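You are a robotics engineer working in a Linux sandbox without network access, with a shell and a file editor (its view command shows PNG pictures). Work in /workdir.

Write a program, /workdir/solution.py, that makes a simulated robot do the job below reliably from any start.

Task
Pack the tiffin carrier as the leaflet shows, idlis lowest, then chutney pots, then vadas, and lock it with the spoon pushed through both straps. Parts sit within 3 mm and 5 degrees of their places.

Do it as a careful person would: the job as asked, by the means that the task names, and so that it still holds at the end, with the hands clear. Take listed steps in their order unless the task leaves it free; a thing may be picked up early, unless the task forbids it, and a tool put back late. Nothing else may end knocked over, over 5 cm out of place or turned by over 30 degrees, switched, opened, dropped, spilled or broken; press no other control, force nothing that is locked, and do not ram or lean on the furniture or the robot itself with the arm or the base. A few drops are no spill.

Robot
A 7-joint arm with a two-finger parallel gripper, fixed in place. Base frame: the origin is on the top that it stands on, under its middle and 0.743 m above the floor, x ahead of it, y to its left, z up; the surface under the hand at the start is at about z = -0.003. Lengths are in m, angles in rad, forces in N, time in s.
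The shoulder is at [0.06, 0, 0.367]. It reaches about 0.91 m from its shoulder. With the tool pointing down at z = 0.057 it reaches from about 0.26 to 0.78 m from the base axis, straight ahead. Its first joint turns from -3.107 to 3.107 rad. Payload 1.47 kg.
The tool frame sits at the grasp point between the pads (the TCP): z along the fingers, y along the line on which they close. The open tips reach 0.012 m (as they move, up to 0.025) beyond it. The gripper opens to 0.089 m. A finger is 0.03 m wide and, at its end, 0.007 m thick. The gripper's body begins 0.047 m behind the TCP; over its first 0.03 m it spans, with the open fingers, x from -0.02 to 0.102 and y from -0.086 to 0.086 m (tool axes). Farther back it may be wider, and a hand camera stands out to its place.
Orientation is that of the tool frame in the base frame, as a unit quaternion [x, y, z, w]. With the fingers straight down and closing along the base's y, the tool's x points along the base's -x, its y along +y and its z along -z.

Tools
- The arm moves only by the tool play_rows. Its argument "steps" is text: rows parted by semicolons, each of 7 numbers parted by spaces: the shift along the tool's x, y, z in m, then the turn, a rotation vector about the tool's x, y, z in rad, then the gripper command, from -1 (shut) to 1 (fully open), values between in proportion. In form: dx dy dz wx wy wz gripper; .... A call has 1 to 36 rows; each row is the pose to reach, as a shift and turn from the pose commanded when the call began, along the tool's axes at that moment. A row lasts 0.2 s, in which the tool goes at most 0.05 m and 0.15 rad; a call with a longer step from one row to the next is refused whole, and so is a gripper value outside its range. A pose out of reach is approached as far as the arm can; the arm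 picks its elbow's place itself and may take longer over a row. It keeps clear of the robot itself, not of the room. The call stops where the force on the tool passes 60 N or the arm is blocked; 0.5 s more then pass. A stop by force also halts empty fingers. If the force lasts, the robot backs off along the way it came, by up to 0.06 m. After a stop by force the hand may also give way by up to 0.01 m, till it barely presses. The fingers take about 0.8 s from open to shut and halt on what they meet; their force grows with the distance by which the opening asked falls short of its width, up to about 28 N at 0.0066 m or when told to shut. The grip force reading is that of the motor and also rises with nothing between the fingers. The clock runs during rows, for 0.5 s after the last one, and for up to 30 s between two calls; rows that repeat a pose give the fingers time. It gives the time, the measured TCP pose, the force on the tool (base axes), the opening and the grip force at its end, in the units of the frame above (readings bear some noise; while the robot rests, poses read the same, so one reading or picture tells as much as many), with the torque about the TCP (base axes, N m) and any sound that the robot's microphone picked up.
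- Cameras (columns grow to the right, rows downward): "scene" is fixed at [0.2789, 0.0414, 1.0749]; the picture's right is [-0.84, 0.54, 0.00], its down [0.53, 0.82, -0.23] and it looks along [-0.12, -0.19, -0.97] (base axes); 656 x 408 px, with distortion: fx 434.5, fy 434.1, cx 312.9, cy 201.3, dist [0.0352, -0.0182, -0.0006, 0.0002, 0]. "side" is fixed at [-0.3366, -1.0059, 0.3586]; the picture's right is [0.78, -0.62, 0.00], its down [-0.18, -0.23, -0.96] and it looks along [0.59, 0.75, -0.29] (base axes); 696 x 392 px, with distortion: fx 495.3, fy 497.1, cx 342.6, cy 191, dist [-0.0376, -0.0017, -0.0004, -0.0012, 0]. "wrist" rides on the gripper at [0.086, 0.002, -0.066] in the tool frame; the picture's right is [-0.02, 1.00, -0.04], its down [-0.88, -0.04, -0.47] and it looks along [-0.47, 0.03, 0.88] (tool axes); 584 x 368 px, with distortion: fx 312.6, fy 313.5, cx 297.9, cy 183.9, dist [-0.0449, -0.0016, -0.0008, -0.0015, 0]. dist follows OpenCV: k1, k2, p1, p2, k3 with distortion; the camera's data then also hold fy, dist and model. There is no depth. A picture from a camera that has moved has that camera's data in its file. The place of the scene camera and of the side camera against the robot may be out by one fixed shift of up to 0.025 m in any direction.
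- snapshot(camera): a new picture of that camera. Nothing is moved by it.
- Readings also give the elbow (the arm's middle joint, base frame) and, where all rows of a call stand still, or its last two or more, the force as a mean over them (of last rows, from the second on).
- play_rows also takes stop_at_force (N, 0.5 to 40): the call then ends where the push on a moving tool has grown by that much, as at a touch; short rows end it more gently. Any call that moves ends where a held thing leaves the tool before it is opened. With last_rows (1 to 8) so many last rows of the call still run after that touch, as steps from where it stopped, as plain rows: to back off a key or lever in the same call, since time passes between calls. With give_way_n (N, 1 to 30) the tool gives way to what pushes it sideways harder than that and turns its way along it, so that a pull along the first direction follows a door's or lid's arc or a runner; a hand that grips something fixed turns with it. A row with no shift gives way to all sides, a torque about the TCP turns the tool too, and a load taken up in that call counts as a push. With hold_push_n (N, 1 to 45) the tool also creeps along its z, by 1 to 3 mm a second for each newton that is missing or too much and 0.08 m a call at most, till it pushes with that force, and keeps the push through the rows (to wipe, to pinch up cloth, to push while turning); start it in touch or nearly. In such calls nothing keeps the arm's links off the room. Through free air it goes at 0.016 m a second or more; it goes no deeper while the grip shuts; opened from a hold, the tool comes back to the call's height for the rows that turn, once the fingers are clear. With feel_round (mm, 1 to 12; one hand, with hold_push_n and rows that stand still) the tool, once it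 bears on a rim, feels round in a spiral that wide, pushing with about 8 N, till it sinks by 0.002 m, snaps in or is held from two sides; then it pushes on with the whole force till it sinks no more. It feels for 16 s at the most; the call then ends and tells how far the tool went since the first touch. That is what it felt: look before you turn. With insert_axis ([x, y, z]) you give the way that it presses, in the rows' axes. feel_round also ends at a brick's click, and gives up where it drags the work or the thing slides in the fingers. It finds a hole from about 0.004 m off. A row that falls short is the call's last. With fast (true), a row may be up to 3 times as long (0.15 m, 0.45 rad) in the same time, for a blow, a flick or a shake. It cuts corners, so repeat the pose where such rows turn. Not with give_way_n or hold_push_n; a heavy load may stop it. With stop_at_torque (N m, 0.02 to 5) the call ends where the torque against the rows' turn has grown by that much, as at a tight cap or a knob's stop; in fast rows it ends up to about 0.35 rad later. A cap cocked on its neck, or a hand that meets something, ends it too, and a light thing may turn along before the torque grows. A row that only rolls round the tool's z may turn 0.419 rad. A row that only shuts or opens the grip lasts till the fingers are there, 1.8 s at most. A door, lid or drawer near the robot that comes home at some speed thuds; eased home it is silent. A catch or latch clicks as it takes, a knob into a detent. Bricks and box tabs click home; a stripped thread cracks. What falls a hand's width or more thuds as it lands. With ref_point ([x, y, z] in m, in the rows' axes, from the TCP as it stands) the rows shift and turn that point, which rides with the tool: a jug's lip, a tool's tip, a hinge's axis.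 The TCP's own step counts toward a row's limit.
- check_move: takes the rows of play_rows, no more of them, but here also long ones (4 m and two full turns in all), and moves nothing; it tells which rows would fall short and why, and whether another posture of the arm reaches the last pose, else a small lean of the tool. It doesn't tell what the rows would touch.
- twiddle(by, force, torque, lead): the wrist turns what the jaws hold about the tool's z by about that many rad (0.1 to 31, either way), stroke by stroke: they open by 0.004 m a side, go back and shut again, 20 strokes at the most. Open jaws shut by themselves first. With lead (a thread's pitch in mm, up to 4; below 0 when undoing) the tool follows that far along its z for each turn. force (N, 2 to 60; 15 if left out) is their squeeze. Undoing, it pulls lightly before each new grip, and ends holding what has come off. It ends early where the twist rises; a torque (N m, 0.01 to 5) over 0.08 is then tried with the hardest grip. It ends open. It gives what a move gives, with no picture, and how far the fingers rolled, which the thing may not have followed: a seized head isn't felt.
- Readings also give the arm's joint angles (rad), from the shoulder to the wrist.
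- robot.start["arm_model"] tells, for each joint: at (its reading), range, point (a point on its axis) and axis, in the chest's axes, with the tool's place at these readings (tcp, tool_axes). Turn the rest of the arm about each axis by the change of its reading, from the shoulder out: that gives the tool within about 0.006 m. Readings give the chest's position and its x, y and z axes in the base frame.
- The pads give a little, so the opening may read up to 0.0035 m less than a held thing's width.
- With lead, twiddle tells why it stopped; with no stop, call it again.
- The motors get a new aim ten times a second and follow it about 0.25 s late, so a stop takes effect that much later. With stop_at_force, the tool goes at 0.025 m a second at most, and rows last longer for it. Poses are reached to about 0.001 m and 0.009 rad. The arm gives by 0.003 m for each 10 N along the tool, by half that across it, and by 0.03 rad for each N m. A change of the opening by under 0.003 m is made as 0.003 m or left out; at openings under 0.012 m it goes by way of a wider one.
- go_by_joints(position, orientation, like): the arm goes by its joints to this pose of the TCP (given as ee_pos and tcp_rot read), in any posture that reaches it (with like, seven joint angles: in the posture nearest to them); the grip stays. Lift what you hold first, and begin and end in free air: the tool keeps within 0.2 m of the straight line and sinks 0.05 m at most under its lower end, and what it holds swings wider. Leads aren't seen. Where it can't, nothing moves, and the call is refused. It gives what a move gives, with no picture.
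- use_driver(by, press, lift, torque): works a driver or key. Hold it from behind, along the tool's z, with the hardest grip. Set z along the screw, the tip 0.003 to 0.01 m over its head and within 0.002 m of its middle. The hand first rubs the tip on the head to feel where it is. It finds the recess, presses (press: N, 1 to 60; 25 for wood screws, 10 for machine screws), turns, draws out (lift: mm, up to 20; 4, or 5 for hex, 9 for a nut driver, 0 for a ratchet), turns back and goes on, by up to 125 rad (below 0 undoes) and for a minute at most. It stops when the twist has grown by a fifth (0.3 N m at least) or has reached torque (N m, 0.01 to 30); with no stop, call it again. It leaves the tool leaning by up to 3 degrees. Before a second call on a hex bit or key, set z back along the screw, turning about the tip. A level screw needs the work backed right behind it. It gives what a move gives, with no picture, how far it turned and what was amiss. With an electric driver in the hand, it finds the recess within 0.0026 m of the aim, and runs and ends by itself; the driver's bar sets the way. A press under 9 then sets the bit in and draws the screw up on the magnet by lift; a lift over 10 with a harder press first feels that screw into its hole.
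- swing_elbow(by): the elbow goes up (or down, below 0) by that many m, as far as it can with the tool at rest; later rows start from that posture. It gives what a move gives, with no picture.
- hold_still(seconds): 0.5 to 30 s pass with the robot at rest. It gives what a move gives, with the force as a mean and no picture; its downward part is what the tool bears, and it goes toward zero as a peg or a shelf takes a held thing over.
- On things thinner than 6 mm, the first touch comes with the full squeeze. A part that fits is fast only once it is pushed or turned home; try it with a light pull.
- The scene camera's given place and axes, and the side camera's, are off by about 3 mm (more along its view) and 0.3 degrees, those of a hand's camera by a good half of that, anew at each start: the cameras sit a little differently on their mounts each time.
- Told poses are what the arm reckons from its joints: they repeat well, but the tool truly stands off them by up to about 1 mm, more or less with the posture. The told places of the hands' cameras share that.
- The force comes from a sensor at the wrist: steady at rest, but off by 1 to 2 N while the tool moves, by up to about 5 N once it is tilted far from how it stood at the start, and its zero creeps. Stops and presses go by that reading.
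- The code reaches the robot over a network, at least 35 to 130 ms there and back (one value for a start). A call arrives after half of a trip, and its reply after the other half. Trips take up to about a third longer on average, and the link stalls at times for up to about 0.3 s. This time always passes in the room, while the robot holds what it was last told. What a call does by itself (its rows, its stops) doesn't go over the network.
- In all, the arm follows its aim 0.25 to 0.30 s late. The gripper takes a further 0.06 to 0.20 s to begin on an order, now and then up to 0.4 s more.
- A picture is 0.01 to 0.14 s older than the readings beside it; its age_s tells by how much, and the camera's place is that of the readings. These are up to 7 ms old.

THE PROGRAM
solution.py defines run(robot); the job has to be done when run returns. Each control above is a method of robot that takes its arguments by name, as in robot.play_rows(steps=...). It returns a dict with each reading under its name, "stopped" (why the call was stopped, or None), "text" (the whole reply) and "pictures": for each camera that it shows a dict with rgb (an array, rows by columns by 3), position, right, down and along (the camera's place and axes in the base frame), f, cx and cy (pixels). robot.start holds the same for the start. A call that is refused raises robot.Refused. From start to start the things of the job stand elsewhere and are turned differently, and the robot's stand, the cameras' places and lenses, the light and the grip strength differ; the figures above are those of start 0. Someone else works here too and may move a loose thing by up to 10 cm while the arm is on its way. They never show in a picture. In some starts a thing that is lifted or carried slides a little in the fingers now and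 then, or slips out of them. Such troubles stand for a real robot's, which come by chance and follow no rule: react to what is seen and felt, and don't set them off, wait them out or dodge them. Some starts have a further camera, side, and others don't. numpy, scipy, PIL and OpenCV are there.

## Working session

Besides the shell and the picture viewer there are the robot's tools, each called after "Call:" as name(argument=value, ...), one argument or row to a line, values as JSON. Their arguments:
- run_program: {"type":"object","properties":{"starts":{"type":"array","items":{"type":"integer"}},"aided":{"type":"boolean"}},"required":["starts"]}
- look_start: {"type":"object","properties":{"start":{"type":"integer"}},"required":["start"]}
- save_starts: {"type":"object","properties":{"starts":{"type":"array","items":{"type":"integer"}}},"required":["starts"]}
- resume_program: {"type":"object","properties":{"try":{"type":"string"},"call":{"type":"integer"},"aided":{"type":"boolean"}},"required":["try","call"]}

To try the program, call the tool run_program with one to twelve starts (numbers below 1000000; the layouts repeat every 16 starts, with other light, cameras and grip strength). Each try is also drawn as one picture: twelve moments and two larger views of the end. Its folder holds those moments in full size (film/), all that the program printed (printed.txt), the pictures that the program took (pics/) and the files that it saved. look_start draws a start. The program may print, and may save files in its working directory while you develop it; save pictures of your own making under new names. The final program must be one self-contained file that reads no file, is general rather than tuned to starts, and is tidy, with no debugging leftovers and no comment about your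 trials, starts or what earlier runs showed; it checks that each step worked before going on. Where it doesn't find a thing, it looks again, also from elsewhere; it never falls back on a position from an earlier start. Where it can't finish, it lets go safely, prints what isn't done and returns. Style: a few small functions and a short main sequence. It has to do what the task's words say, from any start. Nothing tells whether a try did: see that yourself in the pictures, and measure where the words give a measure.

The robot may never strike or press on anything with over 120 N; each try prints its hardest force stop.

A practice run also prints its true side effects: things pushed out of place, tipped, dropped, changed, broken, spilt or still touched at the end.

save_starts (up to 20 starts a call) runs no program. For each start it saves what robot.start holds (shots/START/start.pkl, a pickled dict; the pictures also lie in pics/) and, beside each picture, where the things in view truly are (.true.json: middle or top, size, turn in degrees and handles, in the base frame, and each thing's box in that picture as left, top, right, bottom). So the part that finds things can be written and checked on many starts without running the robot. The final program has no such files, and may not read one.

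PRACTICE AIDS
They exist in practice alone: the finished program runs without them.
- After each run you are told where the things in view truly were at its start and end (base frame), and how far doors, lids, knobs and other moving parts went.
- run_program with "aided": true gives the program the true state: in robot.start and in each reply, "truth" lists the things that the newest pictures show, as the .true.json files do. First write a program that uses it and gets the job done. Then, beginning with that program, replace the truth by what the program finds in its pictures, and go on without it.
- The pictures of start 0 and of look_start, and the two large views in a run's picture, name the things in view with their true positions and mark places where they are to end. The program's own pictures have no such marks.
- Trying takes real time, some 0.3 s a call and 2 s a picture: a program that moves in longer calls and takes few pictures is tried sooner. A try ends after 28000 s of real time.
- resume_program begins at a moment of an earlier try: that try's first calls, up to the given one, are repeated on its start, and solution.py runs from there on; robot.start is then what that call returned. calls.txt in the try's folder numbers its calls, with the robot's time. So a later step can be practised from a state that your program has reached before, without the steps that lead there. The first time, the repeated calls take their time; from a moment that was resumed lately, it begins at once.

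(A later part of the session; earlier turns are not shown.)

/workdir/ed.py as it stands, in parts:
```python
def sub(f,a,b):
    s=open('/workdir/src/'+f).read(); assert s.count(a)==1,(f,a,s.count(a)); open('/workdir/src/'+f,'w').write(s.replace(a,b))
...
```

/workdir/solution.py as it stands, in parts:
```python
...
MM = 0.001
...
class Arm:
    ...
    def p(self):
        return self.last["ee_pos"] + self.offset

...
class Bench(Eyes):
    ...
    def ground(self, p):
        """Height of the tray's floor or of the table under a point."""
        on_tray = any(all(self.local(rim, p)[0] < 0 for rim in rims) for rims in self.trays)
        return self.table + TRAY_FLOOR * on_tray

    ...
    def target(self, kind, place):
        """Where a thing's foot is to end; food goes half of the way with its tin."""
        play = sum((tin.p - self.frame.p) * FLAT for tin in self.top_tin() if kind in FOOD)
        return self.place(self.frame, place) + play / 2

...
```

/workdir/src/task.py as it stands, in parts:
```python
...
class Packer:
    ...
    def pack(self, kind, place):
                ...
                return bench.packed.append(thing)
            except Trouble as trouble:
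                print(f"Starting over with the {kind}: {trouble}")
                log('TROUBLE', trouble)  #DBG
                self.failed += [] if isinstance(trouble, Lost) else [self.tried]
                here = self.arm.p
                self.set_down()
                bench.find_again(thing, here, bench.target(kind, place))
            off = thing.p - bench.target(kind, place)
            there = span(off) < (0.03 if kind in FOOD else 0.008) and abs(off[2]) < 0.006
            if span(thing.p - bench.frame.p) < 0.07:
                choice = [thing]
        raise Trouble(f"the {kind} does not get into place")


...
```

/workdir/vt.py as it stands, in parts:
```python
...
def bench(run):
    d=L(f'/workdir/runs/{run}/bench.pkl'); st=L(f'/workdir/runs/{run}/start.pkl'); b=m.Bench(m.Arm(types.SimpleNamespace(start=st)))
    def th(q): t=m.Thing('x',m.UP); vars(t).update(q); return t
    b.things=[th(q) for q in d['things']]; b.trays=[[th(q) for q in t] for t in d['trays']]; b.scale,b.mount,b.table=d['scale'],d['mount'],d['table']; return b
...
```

```bash
cd /workdir; cat > /tmp/e.py <<'E'
from ed import *
sub('task.py','''            off = thing.p - bench.target(kind, place)
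            there =''','''            if kind == "spoon" and thing.p[2] < bench.ground(thing.p) - 9 * MM:
                print("Not done: the spoon has fallen on its face, and is not turned over")
            off = thing.p - bench.target(kind, place)
            there =''')
E
PYTHONPATH=. python3 /tmp/e.py; ./mk task.py dbg.py; python3 -c "import ast;ast.parse(open('solution.py').read())"; grep -h "find_again \[spoon" runs/0[34]*/log.txt | wc -l; for f in $(grep -l "find_again \[spoon" runs/04*/log.txt); do echo $f $(grep -o "table [-0-9.e]*" $f | cut -c1-13) $(grep -o "find_again \[spoon[^,]*" $f | sed -E 's/find_again .spoon//; s/ +/ /g' | head -3); done | cut -c1-200
```

```text
31
runs/041_start17/log.txt table -0.0072 [215.9 118.9 -1.4] y81.0 t0.0 s0.51]
runs/041_start25/log.txt table -0.0001 [234.1 17.7 4.3] y86.4 t0.0 s0.49] [233.7 18. 3.8] y86.6 t0.0 s0.50]
runs/041_start26/log.txt table -0.0060 [ 269.1 -439.2 -1.2] y99.8 t0.0 s0.55]
runs/046_start27/log.txt table -0.0026 [ 154.7 -302.3 1.6] y-84.8 t0.0 s0.36]
runs/046_start30/log.txt table -0.0075 [297.5 -31.2 -5.8] y-133.6 t0.0 s0.45] [297.8 -34.7 -6.4] y-132.7 t0.0 s0.49] [299.1 -34.8 -6. ] y-131.9 t0.0 s0.46]
runs/046_start32/log.txt table -0.0035 [ 291.4 -618.5 0.5] y-113.4 t0.0 s0.46] [ 342.2 -458.1 -6.7] y-23.6 t0.0 s0.36]
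runs/046_start41/log.txt table -0.0009 [349.5 -8.4 -0.6] y85.3 t0.0 s0.63
runs/048_start101/log.txt table -0.0030 [110.3 228.1 -0.4] y-84.4 t0.0 s0.00]
runs/048_start107/log.txt table -0.0032 [ 275.3 -377.3 0.4] y-92.1 t3.3 s0.62
```

Call:
run_program(
  starts=[108,122,123,124,126,127,128,129,130,131,132,133],
  aided=true,
)

```text
start 108: the program ran to its end; ended at 1815 s after 1233 calls; force stops 0; side effects: none; picture: runs/051_start108/film.png
truly, at the start (base frame, m): tiffin frame middle [0.35, 0.298, 0.083], turned 174.0 degrees; tiffin tin middle [0.252, 0.089, 0.025], turned 19.0 degrees; tiffin tin middle [0.221, -0.055, 0.025], turned 61.0 degrees; tiffin tin middle [0.412, -0.07, 0.025], turned 161.0 degrees; tiffin lid middle [0.409, 0.082, 0.016], turned -153.0 degrees; idli middle [0.298, 0.674, 0.012], turned 147.0 degrees; idli middle [0.354, 0.659, 0.012], turned 155.0 degrees; idli middle [0.438, 0.537, 0.012], turned -176.0 degrees; idli middle [0.447, 0.477, 0.012], turned 25.0 degrees; chutney pot middle [0.446, 0.656, 0.017], turned -89.0 degrees; chutney pot middle [0.453, 0.6, 0.017], turned 164.0 degrees; chutney pot middle [0.295, 0.475, 0.017], turned 17.0 degrees; vada middle [0.379, 0.592, 0.012], turned 167.0 degrees; vada middle [0.307, 0.574, 0.012], turned -14.0 degrees; vada middle [0.356, 0.503, 0.012], turned -143.0 degrees; tiffin handle middle [0.257, 0.574, 0.026], turned 91.0 degrees
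truly, at the end (base frame, m): tiffin frame middle [0.35, 0.298, 0.083], turned 174.0 degrees; tiffin tin middle [0.351, 0.299, 0.063], turned 154.0 degrees; tiffin tin middle [0.35, 0.299, 0.102], turned 164.0 degrees; tiffin tin middle [0.351, 0.299, 0.024], turned -104.0 degrees; tiffin lid middle [0.35, 0.3, 0.132], turned -119.0 degrees; idli middle [0.33, 0.323, 0.018], turned -144.0 degrees; idli middle [0.326, 0.278, 0.018], turned -91.0 degrees; idli middle [0.37, 0.274, 0.018], turned 86.0 degrees; idli middle [0.376, 0.319, 0.018], turned 103.0 degrees; chutney pot middle [0.322, 0.286, 0.061], turned 56.0 degrees; chutney pot middle [0.353, 0.329, 0.061], turned -166.0 degrees; chutney pot middle [0.374, 0.281, 0.061], turned -72.0 degrees; vada middle [0.374, 0.281, 0.095], turned 76.0 degrees; vada middle [0.353, 0.328, 0.095], turned 45.0 degrees; vada middle [0.323, 0.287, 0.095], turned -13.0 degrees; tiffin handle middle [0.351, 0.298, 0.169], turned -5.0 degrees
Starting over with the pot: the pot is not where it was

start 122: the program ran to its end; ended at 2091 s after 1479 calls; force stops 0; side effects: none; picture: runs/051_start122/film.png
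truly, at the start (base frame, m): tiffin frame middle [0.377, -0.276, 0.078], turned -77.0 degrees; tiffin tin middle [0.196, 0.11, 0.021], turned 72.0 degrees; tiffin tin middle [0.22, -0.027, 0.021], turned -27.0 degrees; tiffin tin middle [0.326, 0.149, 0.021], turned 16.0 degrees; tiffin lid middle [0.364, -0.009, 0.012], turned 149.0 degrees; idli middle [0.502, -0.407, 0.008], turned 64.0 degrees; idli middle [0.38, -0.413, 0.008], turned -162.0 degrees; idli middle [0.492, -0.533, 0.008], turned 5.0 degrees; idli middle [0.344, -0.513, 0.008], turned -172.0 degrees; chutney pot middle [0.432, -0.501, 0.013], turned 65.0 degrees; chutney pot middle [0.439, -0.583, 0.013], turned 56.0 degrees; chutney pot middle [0.352, -0.617, 0.013], turned 37.0 degrees; vada middle [0.445, -0.435, 0.008], turned -94.0 degrees; vada middle [0.506, -0.476, 0.008], turned -31.0 degrees; vada middle [0.498, -0.61, 0.008], turned -149.0 degrees; tiffin handle middle [0.18, -0.546, 0.018], turned -95.0 degrees
truly, at the end (base frame, m): tiffin frame middle [0.372, -0.279, 0.078], turned -77.0 degrees; tiffin tin middle [0.373, -0.28, 0.059], turned 26.0 degrees; tiffin tin middle [0.374, -0.28, 0.097], turned -14.0 degrees; tiffin tin middle [0.373, -0.28, 0.02], turned -143.0 degrees; tiffin lid middle [0.372, -0.279, 0.126], turned 12.0 degrees; idli middle [0.356, -0.306, 0.014], turned -98.0 degrees; idli middle [0.345, -0.262, 0.014], turned -106.0 degrees; idli middle [0.389, -0.252, 0.014], turned -172.0 degrees; idli middle [0.4, -0.297, 0.014], turned -164.0 degrees; chutney pot middle [0.381, -0.251, 0.057], turned -158.0 degrees; chutney pot middle [0.343, -0.286, 0.057], turned 124.0 degrees; chutney pot middle [0.392, -0.3, 0.057], turned 39.0 degrees; vada middle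 [0.382, -0.251, 0.09], turned 38.0 degrees; vada middle [0.344, -0.286, 0.09], turned -17.0 degrees; vada middle [0.393, -0.3, 0.09], turned -115.0 degrees; tiffin handle middle [0.372, -0.28, 0.163], turned -77.0 degrees
Starting over with the tin: the tin is not where it was

start 123: the program ran to its end; ended at 2123 s after 1534 calls; force stops 0; side effects: none; picture: runs/051_start123/film.png
truly, at the start (base frame, m): tiffin frame middle [0.295, 0.092, 0.085], turned 140.0 degrees; tiffin tin middle [0.359, 0.344, 0.024], turned -1.0 degrees; tiffin tin middle [0.21, 0.348, 0.024], turned 171.0 degrees; tiffin tin middle [0.362, 0.497, 0.024], turned 74.0 degrees; tiffin lid middle [0.207, 0.499, 0.015], turned -85.0 degrees; idli middle [0.258, -0.305, 0.011], turned -105.0 degrees; idli middle [0.383, -0.184, 0.011], turned 110.0 degrees; idli middle [0.266, -0.134, 0.011], turned -64.0 degrees; idli middle [0.407, -0.243, 0.011], turned -98.0 degrees; chutney pot middle [0.406, -0.117, 0.016], turned 121.0 degrees; chutney pot middle [0.258, -0.21, 0.016], turned 79.0 degrees; chutney pot middle [0.386, -0.318, 0.016], turned 112.0 degrees; vada middle [0.321, -0.15, 0.011], turned -13.0 degrees; vada middle [0.329, -0.212, 0.011], turned 119.0 degrees; vada middle [0.324, -0.273, 0.011], turned 158.0 degrees; tiffin handle middle [0.206, -0.208, 0.026], turned 88.0 degrees
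truly, at the end (base frame, m): tiffin frame middle [0.296, 0.093, 0.085], turned 140.0 degrees; tiffin tin middle [0.297, 0.094, 0.064], turned -122.0 degrees; tiffin tin middle [0.297, 0.094, 0.105], turned 151.0 degrees; tiffin tin middle [0.297, 0.094, 0.024], turned 154.0 degrees; tiffin lid middle [0.297, 0.094, 0.136], turned -135.0 degrees; idli middle [0.33, 0.097, 0.017], turned 165.0 degrees; idli middle [0.294, 0.127, 0.017], turned 154.0 degrees; idli middle [0.299, 0.061, 0.017], turned 66.0 degrees; idli middle [0.265, 0.091, 0.017], turned 51.0 degrees; chutney pot middle [0.285, 0.123, 0.062], turned 24.0 degrees; chutney pot middle [0.275, 0.07, 0.062], turned -14.0 degrees; chutney pot middle [0.327, 0.088, 0.062], turned 70.0 degrees; vada middle [0.276, 0.07, 0.098], turned 67.0 degrees; vada middle [0.286, 0.122, 0.098], turned 135.0 degrees; vada middle [0.327, 0.089, 0.098], turned -42.0 degrees; tiffin handle middle [0.296, 0.094, 0.175], turned 140.0 degrees
Starting over with the pot: the way is out of reach
Starting over with the vada: the vada is not where it was

start 124: the program ran to its end; ended at 1531 s after 1105 calls; force stops 0; side effects: none; picture: runs/051_start124/film.png
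truly, at the start (base frame, m): tiffin frame middle [0.35, 0.298, 0.083], turned 174.0 degrees; tiffin tin middle [0.252, 0.089, 0.025], turned 19.0 degrees; tiffin tin middle [0.221, -0.055, 0.025], turned 61.0 degrees; tiffin tin middle [0.412, -0.07, 0.025], turned 161.0 degrees; tiffin lid middle [0.409, 0.082, 0.016], turned -153.0 degrees; idli middle [0.298, 0.674, 0.012], turned 147.0 degrees; idli middle [0.354, 0.659, 0.012], turned 155.0 degrees; idli middle [0.438, 0.537, 0.012], turned -176.0 degrees; idli middle [0.447, 0.477, 0.012], turned 25.0 degrees; chutney pot middle [0.446, 0.656, 0.017], turned -89.0 degrees; chutney pot middle [0.453, 0.6, 0.017], turned 164.0 degrees; chutney pot middle [0.295, 0.475, 0.017], turned 17.0 degrees; vada middle [0.379, 0.592, 0.012], turned 167.0 degrees; vada middle [0.307, 0.574, 0.012], turned -14.0 degrees; vada middle [0.356, 0.503, 0.012], turned -143.0 degrees; tiffin handle middle [0.257, 0.574, 0.026], turned 91.0 degrees
truly, at the end (base frame, m): tiffin frame middle [0.35, 0.298, 0.083], turned 174.0 degrees; tiffin tin middle [0.35, 0.299, 0.063], turned 153.0 degrees; tiffin tin middle [0.351, 0.299, 0.102], turned 176.0 degrees; tiffin tin middle [0.351, 0.298, 0.024], turned -104.0 degrees; tiffin lid middle [0.35, 0.298, 0.132], turned -119.0 degrees; idli middle [0.376, 0.318, 0.018], turned 96.0 degrees; idli middle [0.326, 0.279, 0.018], turned -91.0 degrees; idli middle [0.369, 0.273, 0.018], turned 87.0 degrees; idli middle [0.33, 0.323, 0.018], turned -135.0 degrees; chutney pot middle [0.322, 0.286, 0.061], turned 45.0 degrees; chutney pot middle [0.354, 0.328, 0.061], turned 14.0 degrees; chutney pot middle [0.375, 0.281, 0.061], turned -73.0 degrees; vada middle [0.375, 0.28, 0.095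], turned 76.0 degrees; vada middle [0.354, 0.328, 0.095], turned 50.0 degrees; vada middle [0.323, 0.286, 0.095], turned -9.0 degrees; tiffin handle middle [0.35, 0.299, 0.169], turned -6.0 degrees

start 126: the program ran to its end; ended at 1608 s after 1113 calls; force stops 0; side effects: none; picture: runs/051_start126/film.png
truly, at the start (base frame, m): tiffin frame middle [0.414, 0.197, 0.076], turned -111.0 degrees; tiffin tin middle [0.608, 0.541, 0.019], turned -80.0 degrees; tiffin tin middle [0.655, 0.32, 0.019], turned -59.0 degrees; tiffin tin middle [0.735, 0.442, 0.019], turned 1.0 degrees; tiffin lid middle [0.512, 0.41, 0.01], turned -69.0 degrees; idli middle [0.554, 0.094, 0.002], turned -164.0 degrees; idli middle [0.433, -0.082, 0.006], turned -21.0 degrees; idli middle [0.331, -0.165, 0.006], turned -34.0 degrees; idli middle [0.328, 0.009, 0.006], turned -106.0 degrees; chutney pot middle [0.355, -0.219, 0.011], turned 151.0 degrees; chutney pot middle [0.25, -0.153, 0.011], turned -169.0 degrees; chutney pot middle [0.359, -0.109, 0.011], turned -119.0 degrees; vada middle [0.481, 0.036, 0.002], turned 171.0 degrees; vada middle [0.399, -0.167, 0.006], turned -40.0 degrees; vada middle [0.289, -0.084, 0.006], turned 66.0 degrees; tiffin handle middle [0.244, -0.051, 0.02], turned 65.0 degrees
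truly, at the end (base frame, m): tiffin frame middle [0.414, 0.197, 0.076], turned -111.0 degrees; tiffin tin middle [0.415, 0.196, 0.056], turned 0.0 degrees; tiffin tin middle [0.415, 0.197, 0.018], turned -30.0 degrees; tiffin tin middle [0.415, 0.197, 0.095], turned -18.0 degrees; tiffin lid middle [0.414, 0.197, 0.124], turned -83.0 degrees; idli middle [0.402, 0.226, 0.011], turned -120.0 degrees; idli middle [0.426, 0.168, 0.011], turned -39.0 degrees; idli middle [0.387, 0.185, 0.011], turned 36.0 degrees; idli middle [0.444, 0.21, 0.011], turned -157.0 degrees; chutney pot middle [0.41, 0.225, 0.055], turned 154.0 degrees; chutney pot middle [0.443, 0.186, 0.055], turned -115.0 degrees; chutney pot middle [0.392, 0.178, 0.055], turned -80.0 degrees; vada middle [0.411, 0.227, 0.088], turned -10.0 degrees; vada middle [0.393, 0.179, 0.088], turned 34.0 degrees; vada middle [0.442, 0.187, 0.088], turned -114.0 degrees; tiffin handle middle [0.415, 0.197, 0.161], turned -111.0 degrees

start 127: the program ran to its end; ended at 2268 s after 1679 calls; force stops 0; side effects: none; picture: runs/051_start127/film.png
truly, at the start (base frame, m): tiffin frame middle [0.337, -0.283, 0.072], turned -82.0 degrees; tiffin tin middle [0.218, 0.048, 0.016], turned 15.0 degrees; tiffin tin middle [0.367, -0.072, 0.016], turned -157.0 degrees; tiffin tin middle [0.372, 0.065, 0.016], turned 14.0 degrees; tiffin lid middle [0.218, -0.088, 0.008], turned 125.0 degrees; idli middle [0.484, -0.278, 0.0], turned 172.0 degrees; idli middle [0.398, -0.529, 0.004], turned 120.0 degrees; idli middle [0.536, -0.543, 0.004], turned -134.0 degrees; idli middle [0.467, -0.614, 0.004], turned -143.0 degrees; chutney pot middle [0.46, -0.539, 0.008], turned -89.0 degrees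; chutney pot middle [0.521, -0.616, 0.008], turned -35.0 degrees; chutney pot middle [0.409, -0.624, 0.008], turned 65.0 degrees; vada middle [0.46, -0.43, 0.004], turned -141.0 degrees; vada middle [0.393, -0.466, 0.004], turned -140.0 degrees; vada middle [0.504, -0.485, 0.004], turned 108.0 degrees; tiffin handle middle [0.342, -0.554, 0.017], turned 90.0 degrees
truly, at the end (base frame, m): tiffin frame middle [0.335, -0.286, 0.072], turned -82.0 degrees; tiffin tin middle [0.336, -0.287, 0.09], turned -135.0 degrees; tiffin tin middle [0.336, -0.287, 0.053], turned 71.0 degrees; tiffin tin middle [0.336, -0.287, 0.016], turned 1.0 degrees; tiffin lid middle [0.335, -0.286, 0.119], turned 128.0 degrees; idli middle [0.318, -0.313, 0.009], turned 95.0 degrees; idli middle [0.312, -0.269, 0.009], turned 124.0 degrees; idli middle [0.355, -0.263, 0.009], turned -55.0 degrees; idli middle [0.361, -0.306, 0.009], turned -102.0 degrees; chutney pot middle [0.308, -0.291, 0.051], turned -22.0 degrees; chutney pot middle [0.354, -0.309, 0.051], turned -32.0 degrees; chutney pot middle [0.346, -0.261, 0.051], turned -157.0 degrees; vada middle [0.309, -0.291, 0.084], turned -63.0 degrees; vada middle [0.354, -0.309, 0.084], turned -142.0 degrees; vada middle [0.347, -0.26, 0.084], turned -128.0 degrees; tiffin handle middle [0.335, -0.287, 0.155], turned 99.0 degrees
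Starting over with the idli: the idli slipped out of the fingers
Starting over with the lid: it slipped out of the fingers

start 128: the program ran to its end; ended at 2707 s after 1971 calls; force stops 0; side effects: none; picture: runs/051_start128/film.png
truly, at the start (base frame, m): tiffin frame middle [0.207, -0.243, 0.09], turned 92.0 degrees; tiffin tin middle [0.211, -0.036, 0.025], turned 81.0 degrees; tiffin tin middle [0.359, -0.068, 0.025], turned 123.0 degrees; tiffin tin middle [0.236, 0.112, 0.025], turned 77.0 degrees; tiffin lid middle [0.391, 0.086, 0.016], turned -177.0 degrees; idli middle [0.349, -0.362, 0.007], turned 166.0 degrees; idli middle [0.176, -0.411, 0.012], turned -160.0 degrees; idli middle [0.126, -0.527, 0.012], turned -76.0 degrees; idli middle [0.274, -0.607, 0.012], turned -150.0 degrees; chutney pot middle [0.299, -0.531, 0.017], turned -64.0 degrees; chutney pot middle [0.236, -0.675, 0.017], turned -174.0 degrees; chutney pot middle [0.17, -0.63, 0.017], turned -138.0 degrees; vada middle [0.242, -0.453, 0.012], turned 174.0 degrees; vada middle [0.215, -0.548, 0.012], turned 16.0 degrees; vada middle [0.104, -0.608, 0.012], turned 32.0 degrees; tiffin handle middle [0.084, -0.494, 0.027], turned 67.0 degrees
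truly, at the end (base frame, m): tiffin frame middle [0.207, -0.241, 0.09], turned 91.0 degrees; tiffin tin middle [0.208, -0.241, 0.111], turned -7.0 degrees; tiffin tin middle [0.209, -0.241, 0.025], turned -75.0 degrees; tiffin tin middle [0.209, -0.241, 0.068], turned -21.0 degrees; tiffin lid middle [0.209, -0.241, 0.145], turned -76.0 degrees; idli middle [0.184, -0.268, 0.018], turned -71.0 degrees; idli middle [0.182, -0.216, 0.018], turned -88.0 degrees; idli middle [0.233, -0.216, 0.018], turned 34.0 degrees; idli middle [0.235, -0.265, 0.018], turned -169.0 degrees; chutney pot middle [0.224, -0.211, 0.066], turned 73.0 degrees; chutney pot middle [0.226, -0.269, 0.066], turned -173.0 degrees; chutney pot middle [0.175, -0.241, 0.066], turned -59.0 degrees; vada middle [0.175, -0.242, 0.104], turned -110.0 degrees; vada middle [0.225, -0.212, 0.104], turned 157.0 degrees; vada middle [0.225, -0.269, 0.104], turned 54.0 degrees; tiffin handle middle [0.208, -0.242, 0.186], turned 92.0 degrees

start 129: the program ran to its end; ended at 1642 s after 1180 calls; force stops 0; side effects: none; picture: runs/051_start129/film.png
truly, at the start (base frame, m): tiffin frame middle [0.334, -0.259, 0.076], turned -5.0 degrees; tiffin tin middle [0.37, -0.448, 0.019], turned -136.0 degrees; tiffin tin middle [0.203, -0.617, 0.019], turned -42.0 degrees; tiffin tin middle [0.339, -0.594, 0.019], turned -38.0 degrees; tiffin lid middle [0.2, -0.474, 0.011], turned 67.0 degrees; idli middle [0.29, 0.081, 0.006], turned -177.0 degrees; idli middle [0.275, -0.051, 0.006], turned 174.0 degrees; idli middle [0.423, -0.034, 0.006], turned -45.0 degrees; idli middle [0.414, -0.11, 0.006], turned 72.0 degrees; chutney pot middle [0.328, -0.095, 0.011], turned 73.0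 degrees; chutney pot middle [0.359, -0.019, 0.011], turned -125.0 degrees; chutney pot middle [0.4, 0.02, 0.011], turned -38.0 degrees; vada middle [0.358, 0.085, 0.006], turned 170.0 degrees; vada middle [0.291, 0.019, 0.006], turned 2.0 degrees; vada middle [0.434, 0.086, 0.006], turned 26.0 degrees; tiffin handle middle [0.053, -0.477, 0.016], turned 75.0 degrees
truly, at the end (base frame, m): tiffin frame middle [0.334, -0.259, 0.076], turned -5.0 degrees; tiffin tin middle [0.334, -0.258, 0.019], turned -71.0 degrees; tiffin tin middle [0.334, -0.258, 0.094], turned -8.0 degrees; tiffin tin middle [0.335, -0.258, 0.056], turned -5.0 degrees; tiffin lid middle [0.335, -0.258, 0.123], turned 91.0 degrees; idli middle [0.357, -0.238, 0.012], turned 42.0 degrees; idli middle [0.311, -0.278, 0.012], turned -102.0 degrees; idli middle [0.355, -0.282, 0.012], turned -45.0 degrees; idli middle [0.315, -0.234, 0.012], turned -84.0 degrees; chutney pot middle [0.338, -0.23, 0.054], turned 178.0 degrees; chutney pot middle [0.358, -0.275, 0.054], turned 0.0 degrees; chutney pot middle [0.309, -0.27, 0.054], turned -59.0 degrees; vada middle [0.308, -0.271, 0.087], turned 119.0 degrees; vada middle [0.359, -0.275, 0.087], turned 72.0 degrees; vada middle [0.337, -0.23, 0.087], turned 64.0 degrees; tiffin handle middle [0.335, -0.259, 0.159], turned 175.0 degrees
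Starting over with the idli: the idli is not where it was
Starting over with the idli: the idli is not where it was
Starting over with the idli: the idli is not where it was

start 130: the program ran to its end; ended at 1995 s after 1402 calls; force stops 0; side effects: none; picture: runs/051_start130/film.png
truly, at the start (base frame, m): tiffin frame middle [0.315, -0.267, 0.092], turned 104.0 degrees; tiffin tin middle [0.229, 0.056, 0.028], turned -62.0 degrees; tiffin tin middle [0.408, -0.076, 0.028], turned -132.0 degrees; tiffin tin middle [0.376, 0.063, 0.028], turned -75.0 degrees; tiffin lid middle [0.242, -0.087, 0.018], turned 130.0 degrees; idli middle [0.466, -0.363, 0.015], turned -125.0 degrees; idli middle [0.522, -0.436, 0.015], turned -130.0 degrees; idli middle [0.531, -0.502, 0.015], turned -10.0 degrees; idli middle [0.583, -0.536, 0.015], turned -160.0 degrees; chutney pot middle [0.469, -0.498, 0.02], turned -10.0 degrees; chutney pot middle [0.367, -0.514, 0.02], turned 51.0 degrees; chutney pot middle [0.425, -0.424, 0.02], turned 104.0 degrees; vada middle [0.336, -0.444, 0.015], turned 136.0 degrees; vada middle [0.408, -0.594, 0.015], turned -164.0 degrees; vada middle [0.499, -0.555, 0.015], turned 173.0 degrees; tiffin handle middle [0.256, -0.653, 0.026], turned -93.0 degrees
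truly, at the end (base frame, m): tiffin frame middle [0.315, -0.267, 0.092], turned 104.0 degrees; tiffin tin middle [0.315, -0.267, 0.113], turned -79.0 degrees; tiffin tin middle [0.316, -0.266, 0.028], turned -149.0 degrees; tiffin tin middle [0.315, -0.266, 0.071], turned 130.0 degrees; tiffin lid middle [0.314, -0.266, 0.146], turned 114.0 degrees; idli middle [0.286, -0.248, 0.021], turned -93.0 degrees; idli middle [0.298, -0.297, 0.021], turned 93.0 degrees; idli middle [0.335, -0.236, 0.021], turned 27.0 degrees; idli middle [0.345, -0.284, 0.021], turned 179.0 degrees; chutney pot middle [0.338, -0.29, 0.069], turned -21.0 degrees; chutney pot middle [0.283, -0.275, 0.069], turned 124.0 degrees; chutney pot middle [0.324, -0.236, 0.069], turned -118.0 degrees; vada middle [0.284, -0.274, 0.106], turned -150.0 degrees; vada middle [0.337, -0.29, 0.106], turned -152.0 degrees; vada middle [0.324, -0.236, 0.106], turned -64.0 degrees; tiffin handle middle [0.314, -0.268, 0.187], turned -76.0 degrees
Starting over with the idli: the idli slipped out of the fingers
Starting over with the idli: the idli slipped out of the fingers
Starting over with the idli: the idli slipped out of the fingers

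start 131: the program ran to its end; ended at 1791 s after 1231 calls; force stops 0; side effects: none; picture: runs/051_start131/film.png
truly, at the start (base frame, m): tiffin frame middle [0.252, 0.01, 0.089], turned -177.0 degrees; tiffin tin middle [0.202, 0.277, 0.023], turned -176.0 degrees; tiffin tin middle [0.343, 0.218, 0.023], turned -96.0 degrees; tiffin tin middle [0.399, 0.353, 0.023], turned 114.0 degrees; tiffin lid middle [0.259, 0.411, 0.014], turned 38.0 degrees; idli middle [0.413, -0.008, 0.005], turned 9.0 degrees; idli middle [0.234, -0.149, 0.01], turned 138.0 degrees; idli middle [0.363, -0.292, 0.01], turned 51.0 degrees; idli middle [0.215, -0.262, 0.01], turned -126.0 degrees; chutney pot middle [0.313, -0.175, 0.015], turned 50.0 degrees; chutney pot middle [0.359, -0.356, 0.015], turned 65.0 degrees; chutney pot middle [0.208, -0.326, 0.015], turned 43.0 degrees; vada middle [0.373, -0.197, 0.01], turned 177.0 degrees; vada middle [0.284, -0.266, 0.01], turned 169.0 degrees; vada middle [0.275, -0.329, 0.01], turned 3.0 degrees; tiffin handle middle [0.0, -0.292, 0.021], turned -104.0 degrees
truly, at the end (base frame, m): tiffin frame middle [0.25, 0.01, 0.089], turned -154.0 degrees; tiffin tin middle [0.25, 0.012, 0.11], turned 109.0 degrees; tiffin tin middle [0.25, 0.011, 0.067], turned -90.0 degrees; tiffin tin middle [0.249, 0.011, 0.024], turned 91.0 degrees; tiffin lid middle [0.251, 0.012, 0.144], turned 5.0 degrees; idli middle [0.238, -0.022, 0.016], turned 16.0 degrees; idli middle [0.283, -0.001, 0.016], turned 24.0 degrees; idli middle [0.262, 0.044, 0.016], turned 12.0 degrees; idli middle [0.216, 0.023, 0.016], turned -75.0 degrees; chutney pot middle [0.216, 0.013, 0.065], turned 81.0 degrees; chutney pot middle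 [0.269, 0.038, 0.065], turned 157.0 degrees; chutney pot middle [0.265, -0.019, 0.065], turned 49.0 degrees; vada middle [0.269, 0.04, 0.103], turned -112.0 degrees; vada middle [0.265, -0.018, 0.103], turned -60.0 degrees; vada middle [0.216, 0.013, 0.103], turned -90.0 degrees; tiffin handle middle [0.252, 0.01, 0.185], turned 26.0 degrees
Starting over with the spoon: the way is out of reach

start 132: the program ran to its end; ended at 1708 s after 1236 calls; force stops 0; side effects: none; picture: runs/051_start132/film.png
truly, at the start (base frame, m): tiffin frame middle [0.365, -0.23, 0.079], turned 37.0 degrees; tiffin tin middle [0.359, 0.023, 0.019], turned 73.0 degrees; tiffin tin middle [0.222, 0.004, 0.019], turned 7.0 degrees; tiffin tin middle [0.341, 0.155, 0.019], turned -83.0 degrees; tiffin lid middle [0.204, 0.136, 0.01], turned 125.0 degrees; idli middle [0.463, -0.586, 0.006], turned -28.0 degrees; idli middle [0.379, -0.392, 0.006], turned -90.0 degrees; idli middle [0.477, -0.504, 0.006], turned -144.0 degrees; idli middle [0.329, -0.471, 0.006], turned 117.0 degrees; chutney pot middle [0.39, -0.563, 0.011], turned 156.0 degrees; chutney pot middle [0.466, -0.43, 0.011], turned -61.0 degrees; chutney pot middle [0.399, -0.472, 0.011], turned -91.0 degrees; vada middle [0.431, -0.373, 0.006], turned -12.0 degrees; vada middle [0.329, -0.588, 0.006], turned -151.0 degrees; vada middle [0.321, -0.412, 0.006], turned -30.0 degrees; tiffin handle middle [0.272, -0.5, 0.02], turned -83.0 degrees
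truly, at the end (base frame, m): tiffin frame middle [0.365, -0.23, 0.079], turned 37.0 degrees; tiffin tin middle [0.365, -0.231, 0.058], turned -1.0 degrees; tiffin tin middle [0.364, -0.231, 0.098], turned -55.0 degrees; tiffin tin middle [0.365, -0.23, 0.019], turned 174.0 degrees; tiffin lid middle [0.365, -0.231, 0.13], turned 51.0 degrees; idli middle [0.332, -0.225, 0.012], turned -116.0 degrees; idli middle [0.369, -0.198, 0.012], turned -73.0 degrees; idli middle [0.398, -0.234, 0.012], turned -132.0 degrees; idli middle [0.361, -0.263, 0.012], turned 69.0 degrees; chutney pot middle [0.352, -0.259, 0.056], turned 97.0 degrees; chutney pot middle [0.347, -0.205, 0.056], turned -66.0 degrees; chutney pot middle [0.395, -0.227, 0.056], turned -15.0 degrees; vada middle [0.347, -0.206, 0.091], turned 14.0 degrees; vada middle [0.352, -0.258, 0.091], turned 149.0 degrees; vada middle [0.395, -0.227, 0.091], turned 97.0 degrees; tiffin handle middle [0.364, -0.229, 0.168], turned 36.0 degrees

start 133: the program ran to its end; ended at 2043 s after 1330 calls; force stops 0; side effects: none; picture: runs/051_start133/film.png
truly, at the start (base frame, m): tiffin frame middle [0.245, 0.014, 0.09], turned -175.0 degrees; tiffin tin middle [0.159, 0.361, 0.025], turned 156.0 degrees; tiffin tin middle [0.184, 0.216, 0.025], turned -79.0 degrees; tiffin tin middle [0.316, 0.374, 0.025], turned 59.0 degrees; tiffin lid middle [0.328, 0.223, 0.015], turned 124.0 degrees; idli middle [0.391, 0.019, 0.007], turned 109.0 degrees; idli middle [0.416, -0.323, 0.012], turned -36.0 degrees; idli middle [0.302, -0.17, 0.012], turned -135.0 degrees; idli middle [0.243, -0.176, 0.012], turned -143.0 degrees; chutney pot middle [0.373, -0.161, 0.017], turned 26.0 degrees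; chutney pot middle [0.341, -0.228, 0.017], turned 77.0 degrees; chutney pot middle [0.339, -0.313, 0.017], turned 34.0 degrees; vada middle [0.275, -0.326, 0.012], turned -20.0 degrees; vada middle [0.412, -0.251, 0.012], turned 140.0 degrees; vada middle [0.257, -0.244, 0.012], turned -111.0 degrees; tiffin handle middle [0.2, -0.269, 0.027], turned 105.0 degrees
truly, at the end (base frame, m): tiffin frame middle [0.246, 0.014, 0.09], turned -151.0 degrees; tiffin tin middle [0.247, 0.015, 0.111], turned 124.0 degrees; tiffin tin middle [0.246, 0.015, 0.068], turned -89.0 degrees; tiffin tin middle [0.245, 0.015, 0.026], turned 28.0 degrees; tiffin lid middle [0.247, 0.014, 0.144], turned 112.0 degrees; idli middle [0.28, 0.006, 0.018], turned 61.0 degrees; idli middle [0.255, 0.048, 0.018], turned 102.0 degrees; idli middle [0.211, 0.024, 0.018], turned -106.0 degrees; idli middle [0.234, -0.02, 0.018], turned -25.0 degrees; chutney pot middle [0.214, 0.016, 0.066], turned -166.0 degrees; chutney pot middle [0.263, -0.015, 0.066], turned 56.0 degrees; chutney pot middle [0.264, 0.043, 0.066], turned -123.0 degrees; vada middle [0.214, 0.015, 0.103], turned 28.0 degrees; vada middle [0.264, 0.043, 0.103], turned -166.0 degrees; vada middle [0.263, -0.014, 0.103], turned 12.0 degrees; tiffin handle middle [0.247, 0.015, 0.185], turned -151.0 degrees
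```

```bash
cd /workdir; ./fin 051; ./sp 051; ./rs 051 | grep -E "^(128|122|127|123)"; grep -H -E "TROUBLE|find_again" runs/051_start{129,130,123,131}/log.txt | sed -E 's/runs.051_start//; s/.log.txt//; s/ +/ /g' | cut -c1-120
```

```text
108: t1.5 i1.2 i1.2 i1.6 i0.8 t1.4 p0.6 p0.8 p1.1 t1.0 v1.4 v0.8 v0.2 l2.0 h1.2
122: t1.6 i1.8 i0.4 i0.4 i0.7 t1.4 p0.7 p0.5 p0.4 t2.2 v1.1 v1.4 v1.0 l0.8 h1.1
123: t1.4 i1.5 i1.3 i2.2 i1.1 t1.4 p0.6 p0.8 p1.3 t1.5 v1.5 v0.9 v1.0 l1.4 h1.2
124: t1.1 i1.7 i1.4 i1.4 i0.8 t1.0 p0.6 p0.9 p0.9 t1.4 v0.6 v0.7 v0.9 l0.0 h1.2
126: t1.0 i0.8 i1.9 i0.8 i1.2 t1.4 p1.6 p1.3 p1.6 t1.3 v1.9 v2.2 v0.9 l0.2 h1.1
127: t1.4 i2.2 i2.3 i2.3 i3.0 t1.5 p1.4 p1.9 p2.0 t1.6 v1.3 v1.5 v2.8 l0.5 h1.2
128: t2.1 i2.7 i1.6 i0.7 i2.2 t2.1 p2.0 p1.5 p1.3 t1.0 v1.1 v2.0 v1.2 l2.1 h1.5
129: t1.2 i1.3 i1.3 i1.3 i1.5 t1.4 p2.0 p0.8 p1.5 t1.0 v0.7 v1.4 v0.6 l1.4 h1.0
130: t1.6 i1.0 i2.3 i1.4 i1.0 t1.0 p0.6 p0.5 p0.3 t0.3 v1.0 v0.6 v1.3 l1.4 h1.4
131: t1.4 i0.9 i1.6 i1.9 i1.2 t1.1 p0.4 p0.9 p1.1 t2.1 v2.3 v0.9 v2.1 l2.2 h2.1
132: t0.0 i0.9 i0.9 i0.6 i0.8 t1.1 p1.4 p0.9 p0.8 t1.4 v1.0 v0.8 v0.7 l1.7 h1.9
133: t1.4 i0.8 i1.2 i2.3 i1.7 t1.1 p1.2 p1.9 p1.0 t1.4 v1.3 v1.4 v1.5 l1.1 h1.5
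108: P27.4 P0.2 d-0.1 [1.3 -0.6]
122: P30.2 P0.1 d0.1 [0.6 -0.5]
123: P24.9 P0.4 d0.2 [-1.2 1.5] [-0.5 0.3]
124: P24.9 P0.2 d0.4 [0.1 1.4]
126: P40.0 P4.6 d8.0 d0.2 [1. -1.7] [-0.7 0.9]
127: P27.4 P0.1 d6.7 d-1.6 [1.2 -1.6] [-1.3 0.6]
128: P27.3 P0.1 d0.0 [-0.2 0.5]
129: P20.2 P3.3 d0.1 [-1.2 0.3]
130: P26.8 P0.1 d0.5 [0.9 -1.1]
131: P42.7 P2.9 ~ ~ d-4.4 d0.3 X12(0.3) X16(0.2) X20(0.1) 20z+2 X16(0.0) X20(0.3) X24(0.2) ! P8.0 d3.1 [0.6 -0.3]
132: P27.1 P0.2 d0.2 112z+1 100z+1 92z+1 [1.5 0.]
133: P21.0 d0.1 [-2.9 -2.3] [-0.9 -0.6]
122: ! t1.2/1.3 i0.5/0.7 i1.7/1.2 > i1.5/1.5 > i0.8/0.7 i0.5/0.7 i0.4/0.9 ~ t1.3/1.0 p1.0/1.0 p1.2/1.5 > p1.4/2.0 > p0.6/1.1 p0.4/0.8 ~ t1.3/1.0 > > > > > > v0.4/0.9 v0.2/1.9 v1.0/1.6 l2.6/2.3 > l2.0/0.3 > l0.7/0.3 ~ h0.7/1.0 s1.7
123: t0.5/0.0 i0.6/0.1 i1.4/1.9 > i0.8/1.9 i1.9/2.1 > i0.6/2.2 i2.4/4.1 > i0.2/1.1 t1.8/2.0 > t1.7/2.0 > t1.4/2.0 p0.4/1.6 p0.5/0.8 ! p1.2/1.3 t2.3/2.1 > t1.4/1.5 > t1.5/1.5 > t0.6/1.1 ! v0.6/0.7 v1.6/1.9 > v1.1/1.5 v2.0/2.2 > v0.7/0.5 l2.2/2.3 > l2.1/2.3 > l1.4/1.4 h1.4/1.0 s2.4 > s1.6
127: t0.6/0.7 > > > > ! i1.2/1.6 i0.4/0.8 i0.8/0.8 i0.7/0.7 > i0.7/0.7 t2.0/2.0 > t1.9/1.0 > t0.4/0.0 p0.9/1.4 p0.7/1.0 > p0.9/1.0 p1.4/1.2 > p0.2/1.7 ~ t2.5/1.0 > t0.3/1.0 v1.4/1.4 > v0.4/0.9 v0.2/1.1 v0.8/2.0 ! l1.7/0.5 > l0.6/0.5 ~ h0.7/2.1 s2.5 > s2.1
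128: ~ t1.9/1.4 > t1.0/1.0 i1.2/1.8 i1.2/2.7 i1.6/2.5 > i2.5/2.9 > i2.7/2.9 > i2.2/2.6 > i2.5/2.6 > i1.9/2.9 > i1.7/2.1 > i1.8/1.7 > i1.5/1.7 i2.1/2.9 > i0.6/1.8 t2.5/2.2 > t2.4/2.2 > t2.3/2.2 > t2.4/2.2 > t2.3/2.0 p1.1/3.0 p0.8/2.2 p1.1/1.3 ~ t2.8/2.2 > t2.1/2.0 > t2.5/2.0 > t2.2/2.0 > t1.8/2.0 v0.8/2.0 v1.2/1.9 v0.6/2.2 > v0.6/2.2 > v0.6/2.6 l2.8/3.0 > l2.7/3.0 > l2.6/2.1 > l2.4/2.1 > l2.2/2.1 h0.8/1.5 s1.6
129:TROUBLE the idli is not where it was
129:find_again [idli[241.8 48.1 -6.4] y0.0 t0.0 s0.52]
129:TROUBLE the idli is not where it was
129:find_again [idli[242. 47.2 -7.5] y0.0 t0.0 s0.52]
129:TROUBLE the idli is not where it was
129:find_again []
129:find_again [idli[241.9 50.8 -2.7] y0.0 t0.0 s0.53]
130:TROUBLE the idli slipped out of the fingers
130:find_again []
130:find_again []
130:find_again []
130:find_again [idli[ 583.2 -536.1 4.7] y-0.0 t0.0 s0.79]
130:TROUBLE the idli slipped out of the fingers
130:find_again []
130:find_again []
130:find_again []
130:find_again [idli[ 580.8 -536.7 4.7] y-0.0 t0.0 s0.77]
130:TROUBLE the idli slipped out of the fingers
130:find_again []
130:find_again []
130:find_again []
130:find_again [idli[ 578.3 -537.4 5. ] y0.0 t0.0 s0.75]
123:TROUBLE the way is out of reach
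123:find_again [pot[ 257. -208.4 2.5] y-0.0 t0.0 s0.82]
123:TROUBLE the vada is not where it was
123:find_again [vada[ 398.4 -288.5 1.8] y-0.0 t0.0 s0.78]
131:TROUBLE the way is out of reach
131:find_again [spoon[ 251.7 -417.6 -1.9] y-95.2 t2.9 s0.65, spoon[ 251.7 -417.6 -2. ] y-95.2 t2.9 s0.65, spoon[ 251.7 -
```

```bash
cd /workdir; grep -E "stock idli|^PLAN idli|LOST|TROUBLE|find_again" runs/051_start129/log.txt | sed -E 's/ +/ /g; s/t0.0 //' | cut -c1-120 | head -24; echo; awk '/^PLAN idli/{n++} n==1' runs/051_start130/log.txt | grep -v -E "check_move" | sed -E 's/ +/ /g; s/ M \[[^]]*\]//; s/ q \[[^]]*\]//; s/ t[0-9]+ / /; s/ r-?0.[0-9]//' | grep -v -E "hold" | cut -c1-140 | head -40
```

```text
stock idli[275.3 -51. -2.9] y0.0 s0.79 ERR [0.3 0. 0.1] tilt0
stock idli[422.6 -33.4 -2.9] y-0.0 s0.80 ERR [-0.4 0.6 0.1] tilt0
stock idli[ 414. -109.5 -2.9] y-0.0 s0.79 ERR [-0. 0.5 0.1] tilt0
stock idli[291.1 81.1 -2.9] y0.0 s0.68 ERR [1.1 0.1 0.1] tilt0
PLAN idli[291.1 81.1 -2.9] y0.0 s0.68 c5.0 [0.0093 0. 0.0021 6. 0.0395] [ 95. 0.014 215. 0. ]
LOST idli[290.6 80.9 -2.9] y0.0 s0.03 by [ 0.1 -0.1 0. ] ERR [48.6 30.9 0.1] tilt0 was0.04 +0
TROUBLE the idli is not where it was
find_again [idli[241.8 48.1 -6.4] y0.0 s0.52]
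PLAN idli[275.3 -51. -2.9] y0.0 s0.79 c5.5 [0.0093 0. 0.0021 6. 0.0395] [305. 0.014 215. 0. ]
PLAN idli[422.6 -33.4 -2.9] y-0.0 s0.80 c16.9 [0.01 0. 0.0031 0. 0.0395] [145. 0.007 330. 0.0155]
PLAN idli[241.8 48.1 -6.4] y0.0 s0.03 c25.7 [-0.0093 0. 0.0021 -6. 0.0395] [175. 0.014 220. 0.018]
LOST idli[239.1 50. -6.4] y0.0 s0.49 by [-2.6 1.9 0. ] ERR [-2.9 -0. -3.4] tilt0 was0.29 +0
TROUBLE the idli is not where it was
find_again [idli[242. 47.2 -7.5] y0.0 s0.52]
PLAN idli[242. 47.2 -7.5] y0.0 s0.49 c25.7 [-0.0093 0. 0.0021 -6. 0.0395] [170. 0.014 220. 0.018]
LOST idli[237.4 50.8 -7.5] y0.0 s0.47 by [-4.6 3.6 -0. ] ERR [-4.6 0.8 -4.5] tilt0 was0.31 +0
TROUBLE the idli is not where it was
find_again []
find_again [idli[241.9 50.8 -2.7] y0.0 s0.53]
PLAN idli[241.9 50.8 -2.9] y0.0 s0.47 c24.9 [-0.0093 0. 0.0021 -6. 0.0395] [175. 0.014 220. 0.018]
PLAN idli[ 414. -109.5 -2.9] y-0.0 s0.79 c53.0 [-0.0043 0. 0.0026 -6. 0.0395] [265. 0.0035 325. 0.018 ]
PLAN idli[ 407.3 -102.2 -2.9] y-0.0 s0.76 c23.7 [0.01 0. 0.0031 0. 0.0395] [125. 0.007 155. 0.018]
LOST tin[ 334.5 -256.3 -3.1] y64.8 s0.15 by [0.5 1.9 0. ] ERR [ 0.5 1.7 -0.1] tilt0 was0.12 +0
LOST tin[ 331. -256.4 34.5] y34.9 s0.19 by [-3.8 1.5 -0. ] ERR [-4. 1.6 -0.5] tilt0 was0.06 +0

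PLAN idli[ 583.9 -535.4 3.6] y-0.0 t0.0 s0.76 c7.3 [ 0.0036 0. 0.0034 12. 0.0445] [115. 0.014 225. 0. ]
 #110 play 1 [ 258. -256.8 271.3] y169.6 l17.9 F [1.65, 1.12, -0.27] g57.9/0.2 
 #111 play 3 [ 257.6 -256.5 329.8] y169.6 l17.8 F [1.5, 1.0, -0.3] g57.9/0.1 
 #112 go_b [ 552.6 -499.5 330.4] y114.9 l11.9 F [0.8, 0.6, -0.2] g57.9/0.0 
 #114 play 9 [ 580.1 -527.7 129.5] y114.9 l12.1 F [0.8, 0.7, -0.7] g57.9/0.2 
 #116 snap s014
track idli[ 583.4 -535.6 3.6] y-0.0 t0.0 s0.69 by [-0.5 -0.2 0. ] ERR [ 0.4 0.4 -0.4] tilt0 was0.60 +0
 #117 play 1 [ 580. -527.7 129.6] y114.9 l12.1 F [1.0, 0.6, -0.1] g57.9/0.0 
 #118 play 14 stop_at=3 [ 579.6 -528.4 60.4] y114.9 l12.1 F [1.2, 0.7, 0.3] g57.9/0.0 
 #120 snap s015
track idli[ 583.4 -535.6 3.6] y-0.0 t0.0 s0.67 by [ 0. -0. 0.] ERR [ 0.4 0.4 -0.4] tilt0 was0.66 +0
 #121 play 1 [ 579.5 -528.2 60.1] y114.9 l12.1 F [0.7, 0.9, 0.1] g57.9/0.2 
 #122 play 11 stop_at=3 [ 580.4 -528. 29.8] y114.9 l12.1 F [1.2, 0.6, 0.1] g57.9/0.0 
 #123 play 1 [ 581.9 -527.6 30.7] y114.8 l12.0 F [2.17, 1.23, 0.41] g44.4/1.5 
 squeeze -0.3 1.80
 #128 play 7 [ 580.7 -527.8 89.9] y114.9 l12.2 F [0.7, 0.6, -0.1] g44.1/0.1 
 #129 play 10 [ 553.6 -499. 328.4] y114.9 l12.0 F [0.6, 0.6, -0.6] g44.1/0.1 
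 #130 go_b [ 338. -280.7 330.8] y148.5 l12.0 F [1.3, 0.7, -0.4] g44.1/0.0 
 #132 play 4 [ 338.3 -279.9 240. ] y148.4 l12.0 F [1.3, 0.8, -0.1] g44.1/0.1 
 #134 snap s016
TROUBLE the idli slipped out of the fingers
 #159 play 1 [ 338.3 -279.9 240.4] y148.5 l12.1 F [1.22, 0.82, -0.01] g48.9/0.1 
 #162 snap s017
FELL ERR [-119.1 79.8 209.4] tilt0
 #163 play 4 [ 338.3 -280.7 270.9] y148.5 l12.1 F [1.4, 0.8, -0.5] g48.9/0.2 
 #164 play 2 [ 338.2 -280.2 300.6] y148.5 l12.0 F [1.0, 0.9, -0.5] g48.9/0.0 
 #165 play 1 [ 338.5 -280.4 301.1] y148.4 l12.1 F [1.2, 0.9, -0.17] g88.8/0.0 
 #166 play 2 [ 338.5 -280.2 329.6] y148.4 l12.1 F [1.0, 1.1, -0.4] g88.8/0.1 
 #167 go_b [ 295.9 -318.9 330.3] y35.3 l-0.1 F [0.2, 0.7, -0.2] g88.8/0.0 
 #170 snap s018
 #171 go_b [ 345.3 -283.8 330.5] y135.2 l19.9 F [1.4, 1.2, -0.1] g88.8/0.1 
 #174 snap s019
 #175 go_b [ 379.3 -235.2 330.1] y-125.0 l-0.0 F [-0.1, 0.2, 0.4] g88.8/0.1 
 #178 snap s020
crease 0.50 idli[ 315. -266.5 10.2] y0.0 t0.0 s0.00 ERR [-149. 97.5 6.2] tilt0
crease 0.48 idli[ 315. -266.5 10.2] y0.0 t0.0 s0.00 ERR [-149. 97.5 6.2] tilt0
crease 0.53 idli[ 315. -266.5 10.2] y0.0 t0.0 s0.00 ERR [-149. 97.5 6.2] tilt0
find_again []
 #179 go_b [ 289.1 -314.6 330. ] y34.6 l-0.2 F [-0.2, 0.3, 0.1] g88.8/0.1 
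 #182 snap s021
```

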